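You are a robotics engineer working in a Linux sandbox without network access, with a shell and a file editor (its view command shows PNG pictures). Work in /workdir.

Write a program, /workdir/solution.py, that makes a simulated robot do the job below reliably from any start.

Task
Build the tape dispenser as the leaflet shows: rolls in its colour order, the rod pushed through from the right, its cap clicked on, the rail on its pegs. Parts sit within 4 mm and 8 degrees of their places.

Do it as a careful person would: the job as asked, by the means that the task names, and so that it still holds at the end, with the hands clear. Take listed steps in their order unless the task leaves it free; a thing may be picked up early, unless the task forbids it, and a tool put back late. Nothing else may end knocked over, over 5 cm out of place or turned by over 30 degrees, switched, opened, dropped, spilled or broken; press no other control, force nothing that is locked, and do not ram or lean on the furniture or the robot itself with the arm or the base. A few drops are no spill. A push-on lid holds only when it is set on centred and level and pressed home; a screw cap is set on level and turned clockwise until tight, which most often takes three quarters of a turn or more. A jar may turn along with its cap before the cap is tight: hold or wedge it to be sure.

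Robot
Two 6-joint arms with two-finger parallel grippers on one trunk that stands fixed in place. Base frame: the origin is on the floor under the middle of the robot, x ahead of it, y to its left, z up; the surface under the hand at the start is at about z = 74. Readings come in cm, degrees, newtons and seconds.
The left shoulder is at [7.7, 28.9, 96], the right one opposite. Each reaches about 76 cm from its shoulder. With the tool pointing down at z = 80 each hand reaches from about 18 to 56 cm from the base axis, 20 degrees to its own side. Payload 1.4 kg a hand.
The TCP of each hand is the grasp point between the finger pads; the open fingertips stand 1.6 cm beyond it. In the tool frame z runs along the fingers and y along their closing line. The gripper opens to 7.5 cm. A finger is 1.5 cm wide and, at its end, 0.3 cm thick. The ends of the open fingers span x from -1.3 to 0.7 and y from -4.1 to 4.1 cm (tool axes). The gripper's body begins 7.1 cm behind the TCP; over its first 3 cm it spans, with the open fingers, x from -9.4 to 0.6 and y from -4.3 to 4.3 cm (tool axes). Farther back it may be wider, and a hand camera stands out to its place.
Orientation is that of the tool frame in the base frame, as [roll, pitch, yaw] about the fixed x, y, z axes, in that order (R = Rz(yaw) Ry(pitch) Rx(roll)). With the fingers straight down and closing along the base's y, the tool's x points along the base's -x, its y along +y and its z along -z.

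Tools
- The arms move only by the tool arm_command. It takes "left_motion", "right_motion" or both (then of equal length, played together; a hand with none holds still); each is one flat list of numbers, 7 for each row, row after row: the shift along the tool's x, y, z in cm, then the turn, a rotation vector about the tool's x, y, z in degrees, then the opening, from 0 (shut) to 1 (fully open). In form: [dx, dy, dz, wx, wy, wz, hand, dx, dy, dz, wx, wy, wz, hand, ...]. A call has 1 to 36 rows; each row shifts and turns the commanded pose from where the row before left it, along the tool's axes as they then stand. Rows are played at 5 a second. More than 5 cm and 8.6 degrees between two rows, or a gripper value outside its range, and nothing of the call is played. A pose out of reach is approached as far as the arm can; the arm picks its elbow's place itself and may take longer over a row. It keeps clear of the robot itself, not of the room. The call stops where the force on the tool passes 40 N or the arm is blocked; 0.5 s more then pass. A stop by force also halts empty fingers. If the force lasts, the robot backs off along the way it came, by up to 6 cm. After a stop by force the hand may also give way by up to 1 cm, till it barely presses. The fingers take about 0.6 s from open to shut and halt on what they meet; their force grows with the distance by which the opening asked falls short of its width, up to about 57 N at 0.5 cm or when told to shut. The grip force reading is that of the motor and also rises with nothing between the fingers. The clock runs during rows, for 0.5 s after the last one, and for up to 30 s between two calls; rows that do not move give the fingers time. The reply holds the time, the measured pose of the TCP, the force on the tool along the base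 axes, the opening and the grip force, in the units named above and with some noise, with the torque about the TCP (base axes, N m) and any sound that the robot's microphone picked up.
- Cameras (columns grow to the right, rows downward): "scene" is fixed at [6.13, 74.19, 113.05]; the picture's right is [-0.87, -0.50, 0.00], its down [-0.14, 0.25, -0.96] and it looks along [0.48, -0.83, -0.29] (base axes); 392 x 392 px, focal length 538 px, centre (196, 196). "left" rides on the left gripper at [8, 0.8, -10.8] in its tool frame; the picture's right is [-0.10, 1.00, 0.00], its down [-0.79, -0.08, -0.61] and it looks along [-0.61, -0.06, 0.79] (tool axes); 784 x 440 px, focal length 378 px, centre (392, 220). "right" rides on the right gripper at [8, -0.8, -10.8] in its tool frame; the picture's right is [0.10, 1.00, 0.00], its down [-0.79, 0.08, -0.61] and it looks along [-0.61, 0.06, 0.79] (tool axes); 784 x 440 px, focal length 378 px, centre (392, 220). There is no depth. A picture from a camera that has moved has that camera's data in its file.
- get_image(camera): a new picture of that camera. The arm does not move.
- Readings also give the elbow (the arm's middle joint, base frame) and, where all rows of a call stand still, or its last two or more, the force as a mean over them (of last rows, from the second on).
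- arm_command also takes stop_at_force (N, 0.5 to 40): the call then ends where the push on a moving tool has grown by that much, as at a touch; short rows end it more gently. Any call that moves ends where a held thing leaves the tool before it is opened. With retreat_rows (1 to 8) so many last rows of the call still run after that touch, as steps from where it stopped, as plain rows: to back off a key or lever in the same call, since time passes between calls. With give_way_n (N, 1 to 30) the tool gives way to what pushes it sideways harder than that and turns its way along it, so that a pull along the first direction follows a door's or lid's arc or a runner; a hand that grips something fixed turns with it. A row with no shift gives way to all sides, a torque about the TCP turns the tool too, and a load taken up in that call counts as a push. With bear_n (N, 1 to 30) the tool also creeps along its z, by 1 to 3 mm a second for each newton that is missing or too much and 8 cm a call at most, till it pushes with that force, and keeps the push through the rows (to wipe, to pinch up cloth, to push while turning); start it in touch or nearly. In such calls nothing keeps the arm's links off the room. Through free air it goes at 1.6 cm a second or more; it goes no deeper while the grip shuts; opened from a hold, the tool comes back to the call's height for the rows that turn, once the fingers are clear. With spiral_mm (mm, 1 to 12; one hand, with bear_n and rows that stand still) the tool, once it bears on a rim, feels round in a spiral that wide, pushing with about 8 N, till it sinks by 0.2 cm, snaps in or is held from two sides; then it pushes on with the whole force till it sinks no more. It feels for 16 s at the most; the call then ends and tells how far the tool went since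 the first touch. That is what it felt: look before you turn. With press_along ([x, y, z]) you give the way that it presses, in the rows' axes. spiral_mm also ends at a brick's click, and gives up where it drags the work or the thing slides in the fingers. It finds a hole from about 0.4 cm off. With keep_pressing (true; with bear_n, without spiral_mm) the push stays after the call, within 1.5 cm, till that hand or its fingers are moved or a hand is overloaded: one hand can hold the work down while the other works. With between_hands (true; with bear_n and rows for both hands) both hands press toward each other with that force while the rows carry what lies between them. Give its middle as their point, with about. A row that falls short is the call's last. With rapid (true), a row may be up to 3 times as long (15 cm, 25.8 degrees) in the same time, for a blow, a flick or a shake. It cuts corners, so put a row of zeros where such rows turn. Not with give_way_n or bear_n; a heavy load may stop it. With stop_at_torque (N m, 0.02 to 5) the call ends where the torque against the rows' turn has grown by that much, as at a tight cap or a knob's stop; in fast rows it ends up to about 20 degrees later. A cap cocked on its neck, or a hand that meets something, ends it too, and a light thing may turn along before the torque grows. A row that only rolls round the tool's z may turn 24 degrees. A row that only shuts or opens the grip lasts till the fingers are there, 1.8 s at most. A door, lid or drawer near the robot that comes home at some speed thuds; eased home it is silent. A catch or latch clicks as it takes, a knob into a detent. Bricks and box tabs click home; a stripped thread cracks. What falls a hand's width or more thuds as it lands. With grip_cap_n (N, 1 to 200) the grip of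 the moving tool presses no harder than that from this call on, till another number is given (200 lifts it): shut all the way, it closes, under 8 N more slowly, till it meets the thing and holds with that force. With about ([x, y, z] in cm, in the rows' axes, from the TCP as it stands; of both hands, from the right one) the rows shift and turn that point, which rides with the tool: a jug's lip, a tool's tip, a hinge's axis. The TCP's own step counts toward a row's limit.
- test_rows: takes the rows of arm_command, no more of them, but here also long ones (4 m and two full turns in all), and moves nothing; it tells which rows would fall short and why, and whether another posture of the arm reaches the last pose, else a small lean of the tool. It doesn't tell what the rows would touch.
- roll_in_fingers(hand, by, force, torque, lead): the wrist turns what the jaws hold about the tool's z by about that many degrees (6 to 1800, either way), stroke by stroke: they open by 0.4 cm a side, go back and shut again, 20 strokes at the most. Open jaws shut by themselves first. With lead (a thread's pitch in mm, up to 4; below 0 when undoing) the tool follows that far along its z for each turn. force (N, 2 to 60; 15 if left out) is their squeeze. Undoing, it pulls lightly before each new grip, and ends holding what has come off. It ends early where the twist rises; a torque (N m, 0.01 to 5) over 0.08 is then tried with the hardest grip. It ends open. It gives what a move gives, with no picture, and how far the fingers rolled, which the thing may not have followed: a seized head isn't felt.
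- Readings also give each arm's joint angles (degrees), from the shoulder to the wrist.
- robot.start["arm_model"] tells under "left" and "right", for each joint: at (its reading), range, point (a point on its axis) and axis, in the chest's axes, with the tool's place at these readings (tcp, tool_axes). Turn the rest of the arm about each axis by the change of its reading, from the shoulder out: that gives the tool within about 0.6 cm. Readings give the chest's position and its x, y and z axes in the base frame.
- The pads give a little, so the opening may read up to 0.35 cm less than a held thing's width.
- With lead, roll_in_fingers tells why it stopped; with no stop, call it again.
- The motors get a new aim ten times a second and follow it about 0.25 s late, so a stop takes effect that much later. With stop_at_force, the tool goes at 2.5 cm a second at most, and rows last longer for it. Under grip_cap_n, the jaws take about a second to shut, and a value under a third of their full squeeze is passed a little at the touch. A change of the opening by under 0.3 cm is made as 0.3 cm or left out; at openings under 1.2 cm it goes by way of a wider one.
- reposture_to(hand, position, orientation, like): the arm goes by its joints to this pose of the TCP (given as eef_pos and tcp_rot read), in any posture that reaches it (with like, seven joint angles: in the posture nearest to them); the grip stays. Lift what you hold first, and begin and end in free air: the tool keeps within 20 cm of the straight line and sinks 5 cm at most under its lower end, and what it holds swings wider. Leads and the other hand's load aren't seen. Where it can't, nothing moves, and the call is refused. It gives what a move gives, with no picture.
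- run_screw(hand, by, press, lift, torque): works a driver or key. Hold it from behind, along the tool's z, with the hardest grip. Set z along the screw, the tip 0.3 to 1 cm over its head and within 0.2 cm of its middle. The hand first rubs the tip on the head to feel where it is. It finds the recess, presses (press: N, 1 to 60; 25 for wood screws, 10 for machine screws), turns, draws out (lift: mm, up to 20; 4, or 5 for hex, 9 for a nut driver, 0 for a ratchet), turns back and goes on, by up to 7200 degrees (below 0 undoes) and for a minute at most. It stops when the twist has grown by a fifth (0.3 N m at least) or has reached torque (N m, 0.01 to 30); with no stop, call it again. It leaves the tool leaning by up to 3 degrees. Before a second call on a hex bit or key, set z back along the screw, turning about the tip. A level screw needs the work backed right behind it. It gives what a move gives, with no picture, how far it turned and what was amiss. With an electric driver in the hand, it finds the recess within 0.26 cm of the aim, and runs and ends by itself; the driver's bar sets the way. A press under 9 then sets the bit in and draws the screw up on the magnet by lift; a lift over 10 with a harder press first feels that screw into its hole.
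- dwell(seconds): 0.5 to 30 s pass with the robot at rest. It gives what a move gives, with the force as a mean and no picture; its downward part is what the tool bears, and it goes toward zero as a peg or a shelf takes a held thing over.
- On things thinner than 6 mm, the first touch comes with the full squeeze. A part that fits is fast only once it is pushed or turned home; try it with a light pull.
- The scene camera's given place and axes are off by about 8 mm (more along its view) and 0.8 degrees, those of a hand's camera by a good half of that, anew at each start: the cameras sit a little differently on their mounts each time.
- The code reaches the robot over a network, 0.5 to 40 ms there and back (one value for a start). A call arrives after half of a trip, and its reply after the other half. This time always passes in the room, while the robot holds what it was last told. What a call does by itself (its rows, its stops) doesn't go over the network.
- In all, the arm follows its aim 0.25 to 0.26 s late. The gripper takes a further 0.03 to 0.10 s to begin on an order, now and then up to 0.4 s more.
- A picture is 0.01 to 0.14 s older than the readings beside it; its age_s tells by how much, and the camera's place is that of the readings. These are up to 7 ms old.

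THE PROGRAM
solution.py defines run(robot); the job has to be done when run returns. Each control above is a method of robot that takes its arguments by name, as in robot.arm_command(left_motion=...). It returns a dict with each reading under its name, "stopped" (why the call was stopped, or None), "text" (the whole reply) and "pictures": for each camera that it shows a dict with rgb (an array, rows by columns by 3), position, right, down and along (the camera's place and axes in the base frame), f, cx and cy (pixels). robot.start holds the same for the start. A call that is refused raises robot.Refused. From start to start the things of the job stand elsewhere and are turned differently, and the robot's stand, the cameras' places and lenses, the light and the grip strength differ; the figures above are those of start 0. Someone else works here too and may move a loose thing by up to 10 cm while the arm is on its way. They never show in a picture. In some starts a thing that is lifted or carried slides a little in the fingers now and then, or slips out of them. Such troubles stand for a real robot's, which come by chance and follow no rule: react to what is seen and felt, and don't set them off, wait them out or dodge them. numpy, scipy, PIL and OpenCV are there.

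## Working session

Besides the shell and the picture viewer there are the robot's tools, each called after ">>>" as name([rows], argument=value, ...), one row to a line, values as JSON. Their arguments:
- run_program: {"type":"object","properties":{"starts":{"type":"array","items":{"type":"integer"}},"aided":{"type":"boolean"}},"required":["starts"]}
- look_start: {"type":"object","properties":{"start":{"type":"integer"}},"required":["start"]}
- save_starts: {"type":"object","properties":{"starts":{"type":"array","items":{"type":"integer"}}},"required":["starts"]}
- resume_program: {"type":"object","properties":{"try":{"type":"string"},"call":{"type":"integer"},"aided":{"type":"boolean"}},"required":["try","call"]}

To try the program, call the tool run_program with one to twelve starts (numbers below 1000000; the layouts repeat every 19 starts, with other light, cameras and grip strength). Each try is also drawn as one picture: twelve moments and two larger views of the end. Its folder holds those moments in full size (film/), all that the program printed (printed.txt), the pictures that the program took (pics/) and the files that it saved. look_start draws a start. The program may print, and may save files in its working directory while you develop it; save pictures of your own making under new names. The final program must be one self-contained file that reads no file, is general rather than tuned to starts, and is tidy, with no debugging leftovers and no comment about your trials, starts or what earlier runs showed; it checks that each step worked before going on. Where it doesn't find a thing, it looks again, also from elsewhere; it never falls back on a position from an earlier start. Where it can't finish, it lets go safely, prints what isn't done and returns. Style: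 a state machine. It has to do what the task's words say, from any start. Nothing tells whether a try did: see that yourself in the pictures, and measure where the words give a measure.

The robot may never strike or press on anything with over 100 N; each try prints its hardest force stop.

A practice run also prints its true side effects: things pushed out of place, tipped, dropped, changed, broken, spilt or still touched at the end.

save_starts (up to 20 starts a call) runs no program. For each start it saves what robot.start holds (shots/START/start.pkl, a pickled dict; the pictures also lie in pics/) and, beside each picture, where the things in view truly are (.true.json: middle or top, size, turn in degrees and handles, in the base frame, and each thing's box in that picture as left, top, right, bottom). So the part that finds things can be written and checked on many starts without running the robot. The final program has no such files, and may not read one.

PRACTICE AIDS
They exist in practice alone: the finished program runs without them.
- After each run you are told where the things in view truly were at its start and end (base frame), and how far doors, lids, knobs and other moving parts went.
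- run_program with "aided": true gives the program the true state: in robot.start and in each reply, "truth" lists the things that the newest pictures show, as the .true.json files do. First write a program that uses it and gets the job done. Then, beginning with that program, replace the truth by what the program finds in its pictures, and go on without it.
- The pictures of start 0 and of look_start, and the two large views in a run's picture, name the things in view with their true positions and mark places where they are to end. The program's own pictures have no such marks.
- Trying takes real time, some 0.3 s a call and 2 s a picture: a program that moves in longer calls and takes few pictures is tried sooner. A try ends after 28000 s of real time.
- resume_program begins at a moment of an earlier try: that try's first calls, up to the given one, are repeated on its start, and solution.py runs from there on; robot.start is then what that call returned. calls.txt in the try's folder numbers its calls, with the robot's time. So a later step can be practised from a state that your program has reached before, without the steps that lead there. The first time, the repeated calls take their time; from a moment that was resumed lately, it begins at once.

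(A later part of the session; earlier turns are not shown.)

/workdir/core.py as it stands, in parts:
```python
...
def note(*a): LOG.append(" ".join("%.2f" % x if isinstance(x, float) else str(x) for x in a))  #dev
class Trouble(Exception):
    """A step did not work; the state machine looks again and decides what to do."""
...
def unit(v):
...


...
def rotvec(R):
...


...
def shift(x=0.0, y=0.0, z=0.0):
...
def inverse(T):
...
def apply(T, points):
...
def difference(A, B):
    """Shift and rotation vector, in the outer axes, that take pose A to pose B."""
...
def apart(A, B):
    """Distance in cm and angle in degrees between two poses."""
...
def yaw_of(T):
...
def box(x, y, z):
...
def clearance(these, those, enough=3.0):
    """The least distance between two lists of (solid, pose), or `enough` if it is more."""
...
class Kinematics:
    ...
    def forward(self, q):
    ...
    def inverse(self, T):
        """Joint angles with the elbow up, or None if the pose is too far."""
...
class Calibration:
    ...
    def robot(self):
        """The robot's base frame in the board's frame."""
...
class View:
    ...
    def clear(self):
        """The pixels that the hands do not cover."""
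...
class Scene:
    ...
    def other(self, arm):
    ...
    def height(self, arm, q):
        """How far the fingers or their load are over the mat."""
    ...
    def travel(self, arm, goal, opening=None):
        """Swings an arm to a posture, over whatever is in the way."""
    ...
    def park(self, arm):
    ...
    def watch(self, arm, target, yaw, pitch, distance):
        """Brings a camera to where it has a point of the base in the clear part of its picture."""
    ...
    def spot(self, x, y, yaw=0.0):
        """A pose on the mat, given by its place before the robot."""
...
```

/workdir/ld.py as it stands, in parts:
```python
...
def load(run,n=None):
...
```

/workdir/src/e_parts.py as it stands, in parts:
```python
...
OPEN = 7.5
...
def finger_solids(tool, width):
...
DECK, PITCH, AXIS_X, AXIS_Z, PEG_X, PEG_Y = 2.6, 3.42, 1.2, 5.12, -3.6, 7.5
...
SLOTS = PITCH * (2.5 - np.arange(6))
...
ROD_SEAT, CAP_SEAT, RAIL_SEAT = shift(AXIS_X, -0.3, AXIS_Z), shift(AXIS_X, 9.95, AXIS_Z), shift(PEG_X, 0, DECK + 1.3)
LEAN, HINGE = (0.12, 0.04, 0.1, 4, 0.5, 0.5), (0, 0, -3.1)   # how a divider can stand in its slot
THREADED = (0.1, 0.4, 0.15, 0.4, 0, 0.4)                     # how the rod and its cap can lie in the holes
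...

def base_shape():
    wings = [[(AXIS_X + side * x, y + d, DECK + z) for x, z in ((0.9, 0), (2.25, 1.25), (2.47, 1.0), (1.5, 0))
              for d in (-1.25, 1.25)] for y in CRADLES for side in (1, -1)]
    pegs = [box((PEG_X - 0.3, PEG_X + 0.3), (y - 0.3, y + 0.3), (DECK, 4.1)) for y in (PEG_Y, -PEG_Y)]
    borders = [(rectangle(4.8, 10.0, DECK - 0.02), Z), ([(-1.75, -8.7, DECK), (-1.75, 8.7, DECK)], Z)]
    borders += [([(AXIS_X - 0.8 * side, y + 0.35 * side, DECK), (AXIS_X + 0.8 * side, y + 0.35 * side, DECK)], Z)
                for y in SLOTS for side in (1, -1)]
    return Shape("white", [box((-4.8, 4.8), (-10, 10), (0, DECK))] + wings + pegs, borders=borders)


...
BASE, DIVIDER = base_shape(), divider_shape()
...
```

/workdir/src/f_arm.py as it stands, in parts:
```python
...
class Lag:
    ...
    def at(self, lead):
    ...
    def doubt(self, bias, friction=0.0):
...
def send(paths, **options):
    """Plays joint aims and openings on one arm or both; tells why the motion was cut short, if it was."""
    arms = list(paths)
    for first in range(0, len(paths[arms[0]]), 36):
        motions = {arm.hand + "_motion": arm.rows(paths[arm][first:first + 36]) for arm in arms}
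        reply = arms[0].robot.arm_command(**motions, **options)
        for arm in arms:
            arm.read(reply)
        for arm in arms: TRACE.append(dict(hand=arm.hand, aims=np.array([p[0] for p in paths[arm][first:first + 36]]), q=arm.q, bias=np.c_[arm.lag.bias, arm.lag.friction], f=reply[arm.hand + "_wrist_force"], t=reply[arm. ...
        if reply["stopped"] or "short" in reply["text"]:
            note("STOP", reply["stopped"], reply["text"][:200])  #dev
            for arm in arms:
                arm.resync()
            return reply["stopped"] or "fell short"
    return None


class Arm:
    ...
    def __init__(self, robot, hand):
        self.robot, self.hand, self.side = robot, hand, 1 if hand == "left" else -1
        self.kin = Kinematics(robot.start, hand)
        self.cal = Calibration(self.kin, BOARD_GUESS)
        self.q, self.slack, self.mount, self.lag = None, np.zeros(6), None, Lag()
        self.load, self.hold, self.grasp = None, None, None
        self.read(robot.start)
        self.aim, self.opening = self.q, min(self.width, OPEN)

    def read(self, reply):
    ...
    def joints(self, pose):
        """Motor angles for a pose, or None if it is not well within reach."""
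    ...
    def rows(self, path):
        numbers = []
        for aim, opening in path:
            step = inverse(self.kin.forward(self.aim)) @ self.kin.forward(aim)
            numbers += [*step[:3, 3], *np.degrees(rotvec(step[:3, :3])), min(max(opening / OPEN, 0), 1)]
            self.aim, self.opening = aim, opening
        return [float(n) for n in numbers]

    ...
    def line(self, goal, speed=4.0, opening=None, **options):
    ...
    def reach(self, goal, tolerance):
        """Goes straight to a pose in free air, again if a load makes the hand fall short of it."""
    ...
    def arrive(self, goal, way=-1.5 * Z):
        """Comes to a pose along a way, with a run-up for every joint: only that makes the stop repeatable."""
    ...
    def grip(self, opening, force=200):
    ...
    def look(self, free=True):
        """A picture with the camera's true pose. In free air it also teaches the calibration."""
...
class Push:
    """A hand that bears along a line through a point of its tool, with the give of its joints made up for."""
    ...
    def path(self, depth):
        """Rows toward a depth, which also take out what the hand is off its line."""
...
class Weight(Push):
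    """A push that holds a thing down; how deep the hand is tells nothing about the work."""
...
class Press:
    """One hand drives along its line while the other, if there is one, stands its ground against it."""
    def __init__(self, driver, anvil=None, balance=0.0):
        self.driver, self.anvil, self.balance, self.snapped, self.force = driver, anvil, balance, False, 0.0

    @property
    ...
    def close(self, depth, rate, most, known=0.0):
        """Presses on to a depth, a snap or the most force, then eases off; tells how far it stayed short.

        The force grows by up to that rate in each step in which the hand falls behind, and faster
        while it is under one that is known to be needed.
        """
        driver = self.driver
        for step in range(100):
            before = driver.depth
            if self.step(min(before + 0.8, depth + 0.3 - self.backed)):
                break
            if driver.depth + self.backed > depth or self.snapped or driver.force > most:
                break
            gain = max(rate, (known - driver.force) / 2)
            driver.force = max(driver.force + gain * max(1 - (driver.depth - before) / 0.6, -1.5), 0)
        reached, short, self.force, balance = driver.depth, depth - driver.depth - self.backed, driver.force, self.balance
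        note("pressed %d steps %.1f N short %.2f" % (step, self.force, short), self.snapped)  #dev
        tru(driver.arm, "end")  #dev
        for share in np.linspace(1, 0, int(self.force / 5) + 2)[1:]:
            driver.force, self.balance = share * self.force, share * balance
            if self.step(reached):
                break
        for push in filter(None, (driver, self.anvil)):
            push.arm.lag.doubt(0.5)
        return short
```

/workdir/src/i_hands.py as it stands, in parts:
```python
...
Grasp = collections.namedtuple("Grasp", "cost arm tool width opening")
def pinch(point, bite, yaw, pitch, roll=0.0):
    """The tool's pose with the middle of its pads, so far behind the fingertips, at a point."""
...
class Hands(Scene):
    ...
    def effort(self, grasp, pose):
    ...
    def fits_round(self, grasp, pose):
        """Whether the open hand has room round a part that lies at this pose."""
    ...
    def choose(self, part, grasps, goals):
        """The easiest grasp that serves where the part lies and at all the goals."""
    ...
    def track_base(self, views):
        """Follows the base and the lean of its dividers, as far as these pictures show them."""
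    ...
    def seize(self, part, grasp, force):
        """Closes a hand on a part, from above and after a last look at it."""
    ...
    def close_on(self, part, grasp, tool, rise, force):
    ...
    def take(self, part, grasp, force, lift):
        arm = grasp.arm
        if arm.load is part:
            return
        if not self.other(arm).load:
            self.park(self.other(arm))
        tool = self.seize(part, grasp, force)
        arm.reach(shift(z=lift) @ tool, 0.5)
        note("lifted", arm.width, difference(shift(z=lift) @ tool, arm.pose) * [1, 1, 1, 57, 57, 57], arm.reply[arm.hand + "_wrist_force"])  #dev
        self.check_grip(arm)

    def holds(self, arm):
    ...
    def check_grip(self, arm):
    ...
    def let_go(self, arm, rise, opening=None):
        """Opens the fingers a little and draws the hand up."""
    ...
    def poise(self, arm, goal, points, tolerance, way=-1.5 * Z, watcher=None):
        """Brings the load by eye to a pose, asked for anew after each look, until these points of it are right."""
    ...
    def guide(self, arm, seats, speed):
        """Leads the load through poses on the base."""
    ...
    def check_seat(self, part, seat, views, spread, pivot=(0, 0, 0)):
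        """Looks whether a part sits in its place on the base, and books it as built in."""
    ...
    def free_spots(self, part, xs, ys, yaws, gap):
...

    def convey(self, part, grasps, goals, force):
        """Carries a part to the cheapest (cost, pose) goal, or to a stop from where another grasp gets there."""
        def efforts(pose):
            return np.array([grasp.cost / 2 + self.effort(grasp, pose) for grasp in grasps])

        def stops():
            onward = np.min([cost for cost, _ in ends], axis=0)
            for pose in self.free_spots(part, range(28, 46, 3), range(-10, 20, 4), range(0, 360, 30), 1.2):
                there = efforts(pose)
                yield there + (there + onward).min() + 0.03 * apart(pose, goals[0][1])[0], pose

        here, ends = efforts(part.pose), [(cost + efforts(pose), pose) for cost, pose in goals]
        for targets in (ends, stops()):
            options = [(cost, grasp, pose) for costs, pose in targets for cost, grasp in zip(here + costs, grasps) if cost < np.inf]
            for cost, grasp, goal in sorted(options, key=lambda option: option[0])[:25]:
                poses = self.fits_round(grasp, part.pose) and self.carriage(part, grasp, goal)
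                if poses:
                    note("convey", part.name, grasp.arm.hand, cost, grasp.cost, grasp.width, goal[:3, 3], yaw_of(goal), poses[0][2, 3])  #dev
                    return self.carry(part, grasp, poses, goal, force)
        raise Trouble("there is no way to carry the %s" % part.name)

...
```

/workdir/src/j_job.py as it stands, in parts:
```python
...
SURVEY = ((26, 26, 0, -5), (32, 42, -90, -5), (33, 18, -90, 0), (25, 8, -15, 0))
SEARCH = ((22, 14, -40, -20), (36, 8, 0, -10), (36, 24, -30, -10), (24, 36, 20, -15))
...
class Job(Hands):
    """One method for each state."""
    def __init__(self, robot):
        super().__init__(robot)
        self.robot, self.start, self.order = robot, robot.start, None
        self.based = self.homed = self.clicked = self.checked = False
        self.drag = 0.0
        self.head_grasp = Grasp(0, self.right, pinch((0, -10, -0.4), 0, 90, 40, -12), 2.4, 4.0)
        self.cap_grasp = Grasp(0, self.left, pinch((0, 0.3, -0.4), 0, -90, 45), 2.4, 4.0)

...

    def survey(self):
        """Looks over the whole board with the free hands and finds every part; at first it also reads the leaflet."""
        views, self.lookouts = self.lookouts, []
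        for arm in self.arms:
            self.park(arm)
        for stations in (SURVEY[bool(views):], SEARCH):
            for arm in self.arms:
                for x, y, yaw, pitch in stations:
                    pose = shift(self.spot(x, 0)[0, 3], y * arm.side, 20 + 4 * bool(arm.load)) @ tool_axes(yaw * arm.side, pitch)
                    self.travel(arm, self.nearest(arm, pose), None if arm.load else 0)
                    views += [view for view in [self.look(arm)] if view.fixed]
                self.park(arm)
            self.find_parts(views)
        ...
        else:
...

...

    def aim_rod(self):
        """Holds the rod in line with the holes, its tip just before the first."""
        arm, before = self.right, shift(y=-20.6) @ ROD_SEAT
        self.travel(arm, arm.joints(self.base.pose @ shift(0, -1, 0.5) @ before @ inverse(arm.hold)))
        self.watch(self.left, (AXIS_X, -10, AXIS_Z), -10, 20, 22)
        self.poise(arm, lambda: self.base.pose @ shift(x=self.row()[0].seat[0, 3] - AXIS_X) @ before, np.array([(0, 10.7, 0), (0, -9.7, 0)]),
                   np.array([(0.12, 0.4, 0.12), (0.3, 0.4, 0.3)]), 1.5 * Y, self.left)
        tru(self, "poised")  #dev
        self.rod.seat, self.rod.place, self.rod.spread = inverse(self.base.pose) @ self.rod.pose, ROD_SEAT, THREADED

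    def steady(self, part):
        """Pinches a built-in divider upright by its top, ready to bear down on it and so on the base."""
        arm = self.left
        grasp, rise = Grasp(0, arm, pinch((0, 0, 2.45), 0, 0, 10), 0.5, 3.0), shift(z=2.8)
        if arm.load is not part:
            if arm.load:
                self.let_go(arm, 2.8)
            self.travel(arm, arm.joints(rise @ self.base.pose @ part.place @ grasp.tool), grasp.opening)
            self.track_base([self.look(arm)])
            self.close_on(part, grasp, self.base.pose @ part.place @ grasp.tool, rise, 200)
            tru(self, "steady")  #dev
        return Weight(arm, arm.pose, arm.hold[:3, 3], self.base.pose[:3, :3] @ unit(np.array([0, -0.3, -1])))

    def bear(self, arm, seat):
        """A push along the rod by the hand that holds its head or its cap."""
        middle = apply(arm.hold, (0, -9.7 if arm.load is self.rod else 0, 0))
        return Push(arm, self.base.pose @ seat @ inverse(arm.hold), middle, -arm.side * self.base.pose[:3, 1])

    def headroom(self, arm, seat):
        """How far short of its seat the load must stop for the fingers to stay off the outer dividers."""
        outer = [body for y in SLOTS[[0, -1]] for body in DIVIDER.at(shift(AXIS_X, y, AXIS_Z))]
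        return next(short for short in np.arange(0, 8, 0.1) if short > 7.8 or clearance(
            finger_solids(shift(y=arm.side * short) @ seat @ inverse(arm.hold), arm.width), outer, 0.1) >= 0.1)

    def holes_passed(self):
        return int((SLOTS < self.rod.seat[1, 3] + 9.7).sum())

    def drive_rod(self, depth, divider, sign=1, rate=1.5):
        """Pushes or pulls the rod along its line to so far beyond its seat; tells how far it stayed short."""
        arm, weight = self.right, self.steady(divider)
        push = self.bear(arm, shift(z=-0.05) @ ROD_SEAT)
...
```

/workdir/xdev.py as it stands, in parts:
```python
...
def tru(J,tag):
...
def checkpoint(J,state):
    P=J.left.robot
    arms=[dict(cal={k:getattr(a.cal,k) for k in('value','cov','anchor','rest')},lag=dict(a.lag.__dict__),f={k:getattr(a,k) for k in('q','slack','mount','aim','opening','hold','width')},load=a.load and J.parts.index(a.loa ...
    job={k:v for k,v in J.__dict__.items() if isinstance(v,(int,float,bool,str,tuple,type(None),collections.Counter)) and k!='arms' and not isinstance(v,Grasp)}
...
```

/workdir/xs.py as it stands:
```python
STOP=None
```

View /workdir/v/a.png

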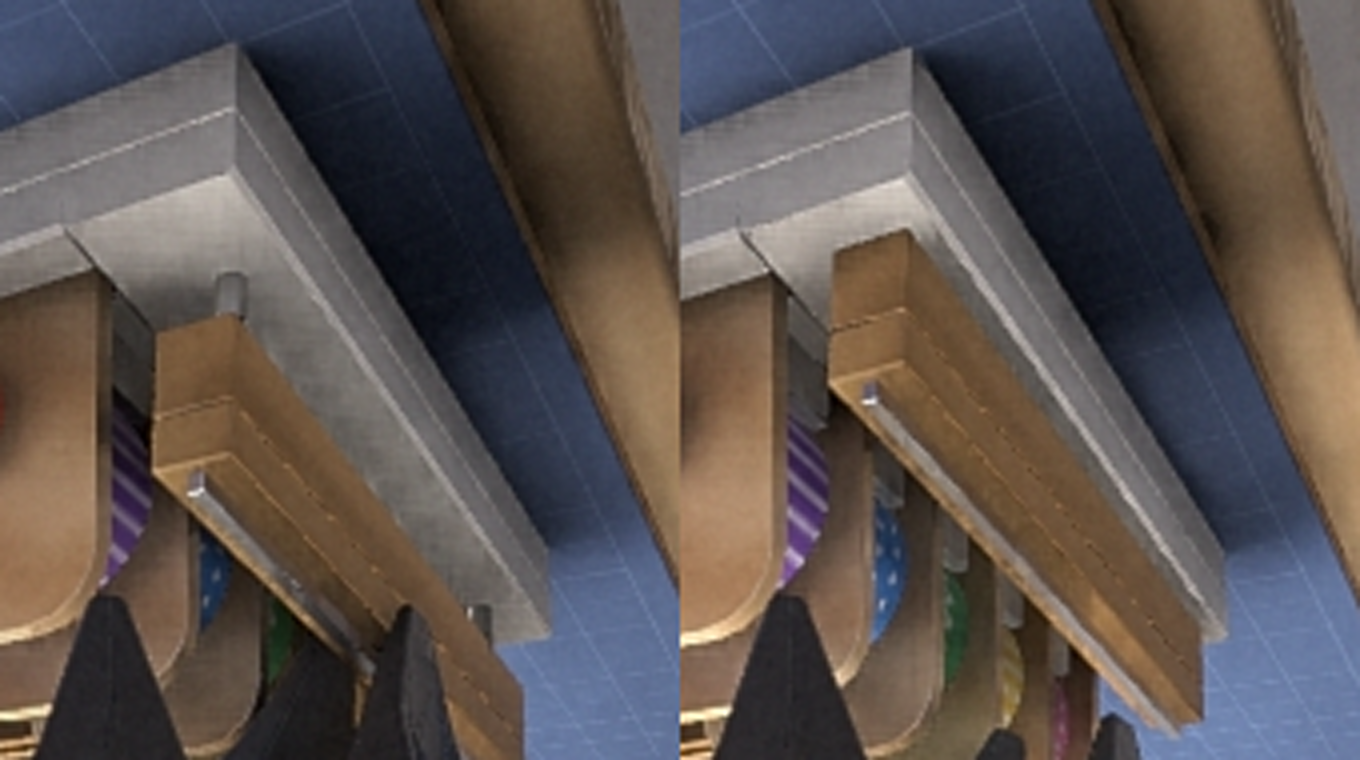

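```bash
cd /workdir && python3 - <<'E'
p='src/j_job.py';s=open(p).read()
a=s.index('    def aim_rod(self):')
s=s[:a]+'''    def aim_rod(self):
        """Lines the rod up with the holes and feels its tip into the first."""
        arm, before = self.right, shift(y=-20.6) @ ROD_SEAT
        self.travel(arm, arm.joints(self.base.pose @ shift(0, -1, 0.5) @ before @ inverse(arm.hold)))
        self.watch(self.left, (AXIS_X, -10, AXIS_Z), -10, 20, 22)
        self.poise(arm, lambda: self.base.pose @ shift(x=self.row()[0].seat[0, 3] - AXIS_X) @ before,
                   np.array([(0, 10.7, 0), (0, -9.7, 0)]), np.array([(0.12, 0.4, 0.12), (0.3, 0.4, 0.3)]), 1.5 * Y, self.left)
        tru(self, "poised")  #dev
        self.steady(self.row()[0])
        press = self.drive_rod(-18.5, self.row()[0], 4)
        if press.short > 0.5:
            self.guide(arm, [before], 3)
            raise Trouble("the rod misses the first hole")
        self.rod.seat, self.rod.place, self.rod.spread = inverse(self.base.pose) @ self.rod.pose, ROD_SEAT, THREADED

    def steady(self, part):
        """Pinches a built-in divider by its top, which stands it upright."""
        arm = self.left
        grasp, rise = Grasp(0, arm, pinch((0, 0, 2.5), 0, 0, 10), 0.5, 3.0), shift(z=2.8)
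        if arm.load is not part:
            if arm.load:
                self.let_go(arm, 2.8)
            self.travel(arm, arm.joints(rise @ self.base.pose @ part.place @ grasp.tool), grasp.opening)
            self.track_base([self.look(arm)])
            self.close_on(part, grasp, self.base.pose @ part.place @ grasp.tool, rise, 200)
            tru(self, "steady")  #dev

    def bear(self, arm, seat, sign=1):
        """A push, or pull, along the rod by the hand that holds its head or its cap."""
        middle = apply(arm.hold, (0, -9.7 if arm.load is self.rod else 0, 0))
        return Push(arm, self.base.pose @ seat @ inverse(arm.hold), middle, -sign * arm.side * self.base.pose[:3, 1])

    def sight_hands(self):
        """Looks where the base and the held parts have got to."""
        self.track_base([self.look(arm, free=not arm.load) for arm in self.arms])
        for arm in self.arms:
            if arm.load:
                self.check_grip(arm)
        tru(self, "relaxed")  #dev
        note("rod at", difference(self.base.pose @ ROD_SEAT, self.rod.pose) * [1, 1, 1, 57, 57, 57])  #dev

    def drive_rod(self, depth, divider, most, known=0.0):
        """Moves the rod to so far beyond its seat while the left hand bears down on a divider, and so on the base."""
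        self.steady(divider)
        sign = np.sign(depth - self.rod_depth())
        down = self.base.pose[:3, :3] @ unit(np.array([0, -0.3 * sign, -1]))
        press = Press(self.bear(self.right, shift(z=-0.05) @ ROD_SEAT, sign), Weight(self.left, self.left.pose, self.left.hold[:3, 3], down), 4)
        press.close(sign * depth, 1.5, most, known)
        self.sight_hands()
        return press

    def rod_depth(self):
        return (inverse(self.base.pose @ ROD_SEAT) @ self.rod.pose)[1, 3]

    def holes_passed(self):
        return int((SLOTS < ROD_SEAT[1, 3] + self.rod_depth() + 9.8).sum())

    def push_rod(self):
        """Pushes the rod through one more hole. It sits tight, and would lever a loose divider out of its slot."""
        self.hold_end(self.rod)
        passed, row = self.holes_passed(), self.row()
        depth, most = SLOTS[-1 - passed] + 1.7 - 10.7 - ROD_SEAT[1, 3], self.drag + 9 if passed else 26
        for divider in (row[max(passed - 1, 0)], row[passed]):
            press = self.drive_rod(depth, divider, most, self.drag)
            if self.holes_passed() > passed:
                self.drag = self.drag if passed else press.force
                return
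            if passed:
                self.drive_rod(depth - 2.8, divider, most)
        raise Trouble("the rod does not go through a hole")

    def home_rod(self):
        """Pushes the rod a little too far, since drawing it back rights the divider that it has dragged over."""
        self.hold_end(self.rod)
        for extra in (9, 4):
            if self.rod_depth() < 0.25:
                self.drive_rod(0.55, self.row()[4], self.drag + extra, self.drag)
        if self.rod_depth() < -0.25:
            raise Trouble("the rod does not go home")
        if self.left.load:
            self.let_go(self.left, 3)
        for _ in range(3):
            if abs(self.rod_depth() + 0.1) > 0.12:
                self.guide(self.right, [shift(y=-0.1) @ ROD_SEAT], 2)
                self.sight_hands()
        self.homed = True

    def headroom(self, arm, seat):
        """How far short of its seat the load must stop for the fingers to stay off the outer dividers."""
        outer = [body for y in SLOTS[[0, -1]] for body in DIVIDER.at(shift(AXIS_X, y, AXIS_Z))]
        return next(short for short in np.arange(0, 8, 0.1) if short > 7.8 or clearance(
            finger_solids(shift(y=arm.side * short) @ seat @ inverse(arm.hold), arm.width), outer, 0.1) >= 0.1)

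    def hold_end(self, part):
        """Takes the built-in rod by its head, or its cap, with the hand leaning away from the dividers."""
        grasp = self.head_grasp if part is self.rod else self.cap_grasp
        arm = grasp.arm
        if arm.load is part and self.headroom(arm, part.place) < 0.45:
            return
        if arm.load:
            self.let_go(arm, 3)
        self.seize(part, grasp, 200 if part is self.rod else 50)

    def rod_end(self):
        """The pose of the cap when it is home on the rod, as the rod lies in the last hole."""
        x, _, z = self.row()[-1].seat[:3, 3]
        return shift(x, CAP_SEAT[1, 3] + self.rod_depth(), z)

    def set_cap(self):
        """Slides the cap onto the rod's tip."""
        self.hold_end(self.rod)
        grasps = [Grasp((32 - pitch) / 20, self.left, pinch((0, 0.35, pitch / 100 - 0.44), 0, -90, pitch), 2.4, 4.0)
                  for pitch in (10, 20, 26, 32)]
        grasp = self.choose(self.cap, grasps, [self.base.pose @ CAP_SEAT])
        arm, before = grasp.arm, shift(y=2.4)
        self.take(self.cap, grasp, 50, 3)
        self.travel(arm, arm.joints(self.base.pose @ shift(0, 2.5, 0.5) @ before @ self.rod_end() @ grasp.tool))
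        self.poise(arm, lambda: self.base.pose @ before @ self.rod_end(), np.array([(0, -1.1, 0)]), (0.08, 0.3, 0.08), -1.5 * Y)
        tru(self, "poised")  #dev
        if self.press_cap(-max(self.headroom(arm, CAP_SEAT) - 0.5 - self.rod_depth(), 0.2), 10).short > 0.7:
            self.guide(arm, [before @ self.rod_end()], 3)
            raise Trouble("the cap does not slide onto the rod")
        self.cap.seat, self.cap.place, self.cap.spread = inverse(self.base.pose) @ self.cap.pose, CAP_SEAT, CAPPED

    def press_cap(self, depth, most):
        press = Press(self.bear(self.left, self.rod_end()), self.bear(self.right, shift(y=self.rod_depth()) @ ROD_SEAT))
        press.close(depth, 1.4, most)
        self.clicked = press.snapped
        self.sight_hands()
        return press

    def click_cap(self):
        """Presses cap and head toward each other till the cap is heard to click."""
        self.hold_end(self.rod)
        self.hold_end(self.cap)
        self.press_cap(1.5, 32)
        if not self.clicked:
            raise Trouble("the cap does not click")

    def set_rail(self):
        """Lowers the rail onto its pegs, watched from the side by the other hand."""
        grasps = [Grasp(pitch / 30, arm, pinch((0, -y * arm.side, 0.55), 0, -90 * arm.side, pitch), 1.4, 3.0)
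                  for arm in self.arms for pitch, y in ((5, 0.5), (15, 1.25))]
        grasp = self.choose(self.rail, grasps, [self.base.pose @ RAIL_SEAT])
        arm, watcher, over = grasp.arm, self.other(grasp.arm), shift(z=1.9) @ RAIL_SEAT
        self.take(self.rail, grasp, 40, 2.5)
        self.travel(arm, arm.joints(self.base.pose @ shift(-1.5, 0, 1) @ over @ grasp.tool))
        self.watch(watcher, (PEG_X, PEG_Y * watcher.side, 4), -55 * watcher.side, 35, 25)
        self.poise(arm, lambda: self.base.pose @ over, box((0,), (-PEG_Y, PEG_Y), (-1.3,)), (0.08, 0.08, 0.25), watcher=watcher)
        tru(self, "poised")  #dev
        self.guide(arm, [shift(z=0.2) @ RAIL_SEAT], 2)
        tru(self, "down")  #dev
        push = Push(arm, self.base.pose @ RAIL_SEAT @ inverse(arm.hold), arm.hold[:3, 3], -Z)
        for most in (4, 10, 18):
            Press(push).close(0.5, 2, most)
            if push.depth > -0.35:
                break
        else:
            self.guide(arm, [over], 3)
            raise Trouble("the rail does not go onto its pegs")
        self.let_go(arm, 4, 2.0)
        self.check_seat(self.rail, RAIL_SEAT, [self.look(arm), self.look(watcher)], SEATED)
        self.checked = False

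    def inspect(self):
        """Stands leaning dividers upright, which centres the rolls too, and measures all that is built in."""
        for arm in self.arms:
            if arm.load:
                self.let_go(arm, 4)
        self.park(self.right)
        untouched = list(self.dividers)
        while True:
            self.watch(self.left, (AXIS_X, 0, AXIS_Z), 0, 5, 24)
            view = self.look(self.left)
            self.track_base([view])
            tru(self, "inspect")  #dev
            leaning = [part for part in self.row() if part in untouched and apart(part.seat, part.place)[1] > 3.5]
            if not leaning:
                break
            self.steady(leaning[0])
            self.let_go(self.left, 2.8)
            untouched.remove(leaning[0])
        self.park(self.left)
        self.faults = []
        for part in self.parts:
            if part.seat is not None:
                fit = self.fit(part, part.pose, SEATED, [view])
                far, angle = apart(self.base.pose @ part.place, fit.pose)
                note("final", part.name, difference(self.base.pose @ part.place, fit.pose) * [1, 1, 1, 57, 57, 57], fit.support, fit.count)  #dev
                if fit.support < 0.5 or far > 0.4 or angle > 8:
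                    self.faults.append("the %s is not seen to sit in its place" % part.name)
        self.checked = True

    def lift_clear(self, arm):
        if self.height(arm, arm.q) < 10:
            arm.line(shift(z=10.5 - self.height(arm, arm.q)) @ arm.pose)

    def recover(self):
        """Frees the hands of what is lost or built in, but for a rod that needs support, and lifts them clear."""
        for arm in self.arms:
            if arm.load and not self.holds(arm):
                if arm.load.seat is None and self.other(arm).load is not arm.load:
                    arm.load.pose = None
                arm.load = None
                arm.grip(arm.grasp.opening)
        for arm in self.arms:
            if arm.load and arm.load.seat is not None and (arm.load is not self.rod or self.homed):
                self.let_go(arm, 4)
        if self.left.load and self.left.load is self.right.load:
            self.let_go(self.left, 4)
        for arm in self.roaming():
            self.lift_clear(arm)
        return "survey"

    def give_up(self):
        """Sets down what the hands still carry, and lifts them clear."""
        for arm in self.arms:
            try:
                if arm.load and arm.load.seat is None:
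                    self.put_down(arm)
            except (Trouble, self.robot.Refused) as trouble:
                print("put_down: %s" % trouble)
            try:
                if arm.load:
                    self.let_go(arm, 4)
                self.lift_clear(arm)
            except (Trouble, self.robot.Refused) as trouble:
                print("lift_clear: %s" % trouble)

    def next_state(self):
        if not self.based:
            return "place_base"
        for state, parts in (("set_divider", self.dividers), ("set_roll", self.rolls)):
            if any(part.seat is None for part in parts):
                return state
        if self.rod.seat is None:
            ready = self.right.load is self.rod and self.right.grasp is self.head_grasp and not self.left.load
            return "aim_rod" if ready else "take_rod"
        if not self.homed:
            return "push_rod" if self.holes_passed() < 5 else "home_rod"
        if self.cap.seat is None:
            return "set_cap"
        if not self.clicked:
            return "click_cap"
        if not self.checked:
            return "inspect"
        return "set_rail" if self.rail.seat is None else None

    def undone(self):
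        steps = ["the %s is not built in" % part.name for part in self.parts[1:] if part.seat is None]
        steps += ["the rod is not home"] * (not self.homed) + ["the cap is not clicked on"] * (not self.clicked)
        return list(dict.fromkeys(steps + self.faults))

    def run(self, state="get_bearings"):
        """Goes from state to state till all is done, or till one stage has taken too many tries."""
        tries = collections.Counter()
        while state:
            checkpoint(self, state)  #dev
            stage = sum(part.seat is not None for part in self.parts)
            tries[stage] += 1
            if tries[stage] > 25 or tries[stage, "troubles"] > 4:
                self.give_up()
                break
            try:
                state = getattr(self, state)() or self.next_state()
            except (Trouble, self.robot.Refused) as trouble:
                note("TROUBLE", state, trouble)  #dev
                print("%s: %s" % (state, trouble))
                tries[stage, "troubles"] += 1
                state = "recover" if state != "get_bearings" else state
        print("Not done: %s." % "; ".join(self.undone()) if self.undone() else "The dispenser is built.")


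def run(robot):
    Job(robot).run()
'''
s=s.replace("        self.drag = 0.0\n","        self.drag, self.faults = 0.0, []\n",1)
s=s.replace('''        views, self.lookouts = self.lookouts, []
        for arm in self.arms:
            self.park(arm)
        for stations in (SURVEY[bool(views):], SEARCH):
            for arm in self.arms:
''','''        views, self.lookouts = self.lookouts, []
        for arm in self.roaming():
            self.park(arm)
        for stations in (SURVEY[bool(views):], SEARCH):
            for arm in self.roaming():
''')
s=s.replace('''    def survey(self):''','''    def roaming(self):
        """The arms that hold nothing that is built in."""
        return [arm for arm in self.arms if not arm.load or arm.load.seat is None]

    def survey(self):''')
open(p,'w').write(s)

p='src/f_arm.py';s=open(p).read()
s=s.replace('''        self.driver, self.anvil, self.balance, self.snapped, self.force = driver, anvil, balance, False, 0.0
''','''        self.driver, self.anvil, self.balance = driver, anvil, balance
        self.snapped, self.force, self.short = False, 0.0, 0.0
''')
s=s.replace('''then eases off; tells how far it stayed short.''','''then eases off; notes that force and how far it stayed short.''')
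s=s.replace('''        reached, short, self.force, balance = driver.depth, depth - driver.depth - self.backed, driver.force, self.balance
        note("pressed %d steps %.1f N short %.2f" % (step, self.force, short), self.snapped)  #dev''','''        reached, balance = driver.depth, self.balance
        self.force, self.short = driver.force, depth - reached - self.backed
        note("pressed %d steps %.1f N short %.2f" % (step, self.force, self.short), self.snapped)  #dev''')
s=s.replace('''            push.arm.lag.doubt(0.5)
        return short
''','''            push.arm.lag.doubt(0.5)
''')
s=s.replace('''        motions = {arm.hand + "_motion": arm.rows(paths[arm][first:first + 36]) for arm in arms}
        reply = arms[0].robot.arm_command(**motions, **options)
        for arm in arms:
            arm.read(reply)
''','''        pieces = {arm: path[first:first + 36] for arm, path in paths.items()}
        reply = arms[0].robot.arm_command(**{arm.hand + "_motion": arm.rows(pieces[arm]) for arm in arms}, **options)
        for arm in arms:
            arm.aim, arm.opening = pieces[arm][-1]
            arm.read(reply)
''')
s=s.replace('''        numbers = []
        for aim, opening in path:
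            step = inverse(self.kin.forward(self.aim)) @ self.kin.forward(aim)
            numbers += [*step[:3, 3], *np.degrees(rotvec(step[:3, :3])), min(max(opening / OPEN, 0), 1)]
            self.aim, self.opening = aim, opening
''','''        numbers, before = [], self.aim
        for aim, opening in path:
            step = inverse(self.kin.forward(before)) @ self.kin.forward(aim)
            numbers += [*step[:3, 3], *np.degrees(rotvec(step[:3, :3])), min(max(opening / OPEN, 0), 1)]
            before = aim
''')
s=s.replace("self.load, self.hold, self.grasp = None, None, None","self.load, self.hold, self.grasp, self.origin = None, None, None, None")
open(p,'w').write(s)

p='src/e_parts.py';s=open(p).read()
a=s.index('LEAN, HINGE =');b=s.index('\n\n\ndef base_shape')
s=s[:a]+'''
# How far a part can be from where it is expected, along (cm) and about (degrees) its own axes.
LEAN, HINGE = (0.12, 0.04, 0.1, 4, 0.5, 0.5), (0, 0, -3.1)   # a divider in its slot, and the point it leans about
THREADED = (0.1, 0.4, 0.15, 0.4, 0, 0.4)                     # the rod in the holes
CAPPED = (0.1, 0.5, 0.15, 4, 0, 2)                           # the cap on the rod
CARRIED = (0.3, 0.3, 0.3, 1.5, 0, 1.5)                       # the rod in the other hand
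SEATED = (0.1, 0.15, 0.08, 0.7, 1, 0.5)                      # any part that is in its place'''+s[b:]
open(p,'w').write(s)

p='src/i_hands.py';s=open(p).read()
s=s.replace('''        tool = self.seize(part, grasp, force)
        arm.reach(''','''        tool = self.seize(part, grasp, force)
        arm.origin = part.pose
        arm.reach(''')
s=s.replace('''    def convey(self''','''    def put_down(self, arm):
        """Puts the load back where it was taken from, or else on a free spot."""
        part, grasp = arm.load, arm.grasp._replace(tool=inverse(arm.hold))
        spots = self.free_spots(part, range(26, 46, 4), range(-32, 33, 8), (yaw_of(part.pose),), 2)
        for pose in [arm.origin] * (arm.origin is not None) + spots:
            if self.effort(grasp, pose) < np.inf and self.fits_round(grasp, pose):
                self.travel(arm, arm.joints(shift(z=4) @ pose @ grasp.tool))
                arm.arrive(shift(z=2) @ pose @ grasp.tool)
                arm.line(pose @ grasp.tool, free=False)
                return self.let_go(arm, 4)
        arm.line(shift(z=-self.height(arm, arm.q)) @ arm.pose, free=False, stop_at_force=12)

    def convey(self''')
open(p,'w').write(s)
s=open('xdev.py').read()
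s=s.replace("'hold','width')}","'hold','width','origin')}")
open('xdev.py','w').write(s)
E
cat > t48.py <<'E'
from ld import *
import glob
C=pickle.load(open('/workdir/runs/046_start0/ck.pkl','rb'));print([(c['state'],c['n']) for c in C])
E
python3 build.py xdev.py xstop.py xs.py 046_start0:274; python3 t48.py
```

```text
aim_rod 538.1
[('take_rod', 250), ('aim_rod', 274), ('push_rod', 283), ('push_rod', 314), ('push_rod', 330), ('push_rod', 357), ('push_rod', 383), ('home_rod', 408), ('end', 447)]
```

>>> resume_program(try="046_start0", call=274, aided=true)

```text
start 0: the program ran to its end; ended at 858 s after 331 calls; force stops 0; side effects: none; picture: runs/048_start0/film.png
truly, at the start (base frame, cm): dispenser base middle [50.5, 1.6, 76.8], turned -95.0 degrees; divider middle [48.8, 33.8, 78.5], turned -89.0 degrees; divider middle [48.9, 29.8, 78.5], turned -89.0 degrees; divider middle [48.9, 25.8, 78.5], turned -89.0 degrees; divider middle [49.0, 21.8, 78.5], turned -89.0 degrees; divider middle [49.0, 17.8, 78.5], turned -89.0 degrees; divider middle [49.0, 13.8, 78.5], turned -89.0 degrees; washi tape middle [36.0, -32.1, 77.2], turned -176.0 degrees; washi tape middle [36.1, -43.3, 77.2], turned -176.0 degrees; washi tape middle [35.9, -20.9, 77.2], turned -176.0 degrees; washi tape middle [36.0, -37.7, 77.2], turned -176.0 degrees; washi tape middle [35.9, -26.5, 77.2], turned -176.0 degrees; dispenser rod middle [54.0, -31.4, 76.2], turned -96.0 degrees; front rail middle [37.8, 2.1, 76.3], turned 106.0 degrees; end cap middle [36.0, 17.6, 76.2], turned -89.0 degrees; blue project board middle [41.2, -4.8, 75.1], turned -89.0 degrees
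truly, at the end (base frame, cm): dispenser base middle [31.7, 0.9, 76.8], turned -89.0 degrees; divider middle [32.8, 9.4, 80.0], turned 91.0 degrees; divider middle [32.9, 6.1, 80.0], turned -89.0 degrees; divider middle [32.9, 2.7, 80.0], turned -89.0 degrees; divider middle [33.0, -0.8, 80.0], turned -89.0 degrees; divider middle [33.0, -4.1, 80.0], turned -89.0 degrees; divider middle [33.1, -7.5, 80.0], turned -89.0 degrees; washi tape middle [32.8, 7.8, 79.8], turned 1.0 degrees; washi tape middle [32.8, 4.5, 79.8], turned 1.0 degrees; washi tape middle [32.9, 1.1, 79.8], turned 1.0 degrees; washi tape middle [32.9, -2.3, 79.8], turned 1.0 degrees; washi tape middle [33.0, -5.7, 79.8], turned 1.0 degrees; dispenser rod middle [33.1, 0.7, 79.8], turned 1.0 degrees; front rail middle [28.1, 0.9, 79.0], turned 91.0 degrees; end cap middle [32.9, 10.9, 79.8], turned 1.0 degrees; blue project board middle [41.2, -4.7, 75.1], turned -89.0 degrees
```

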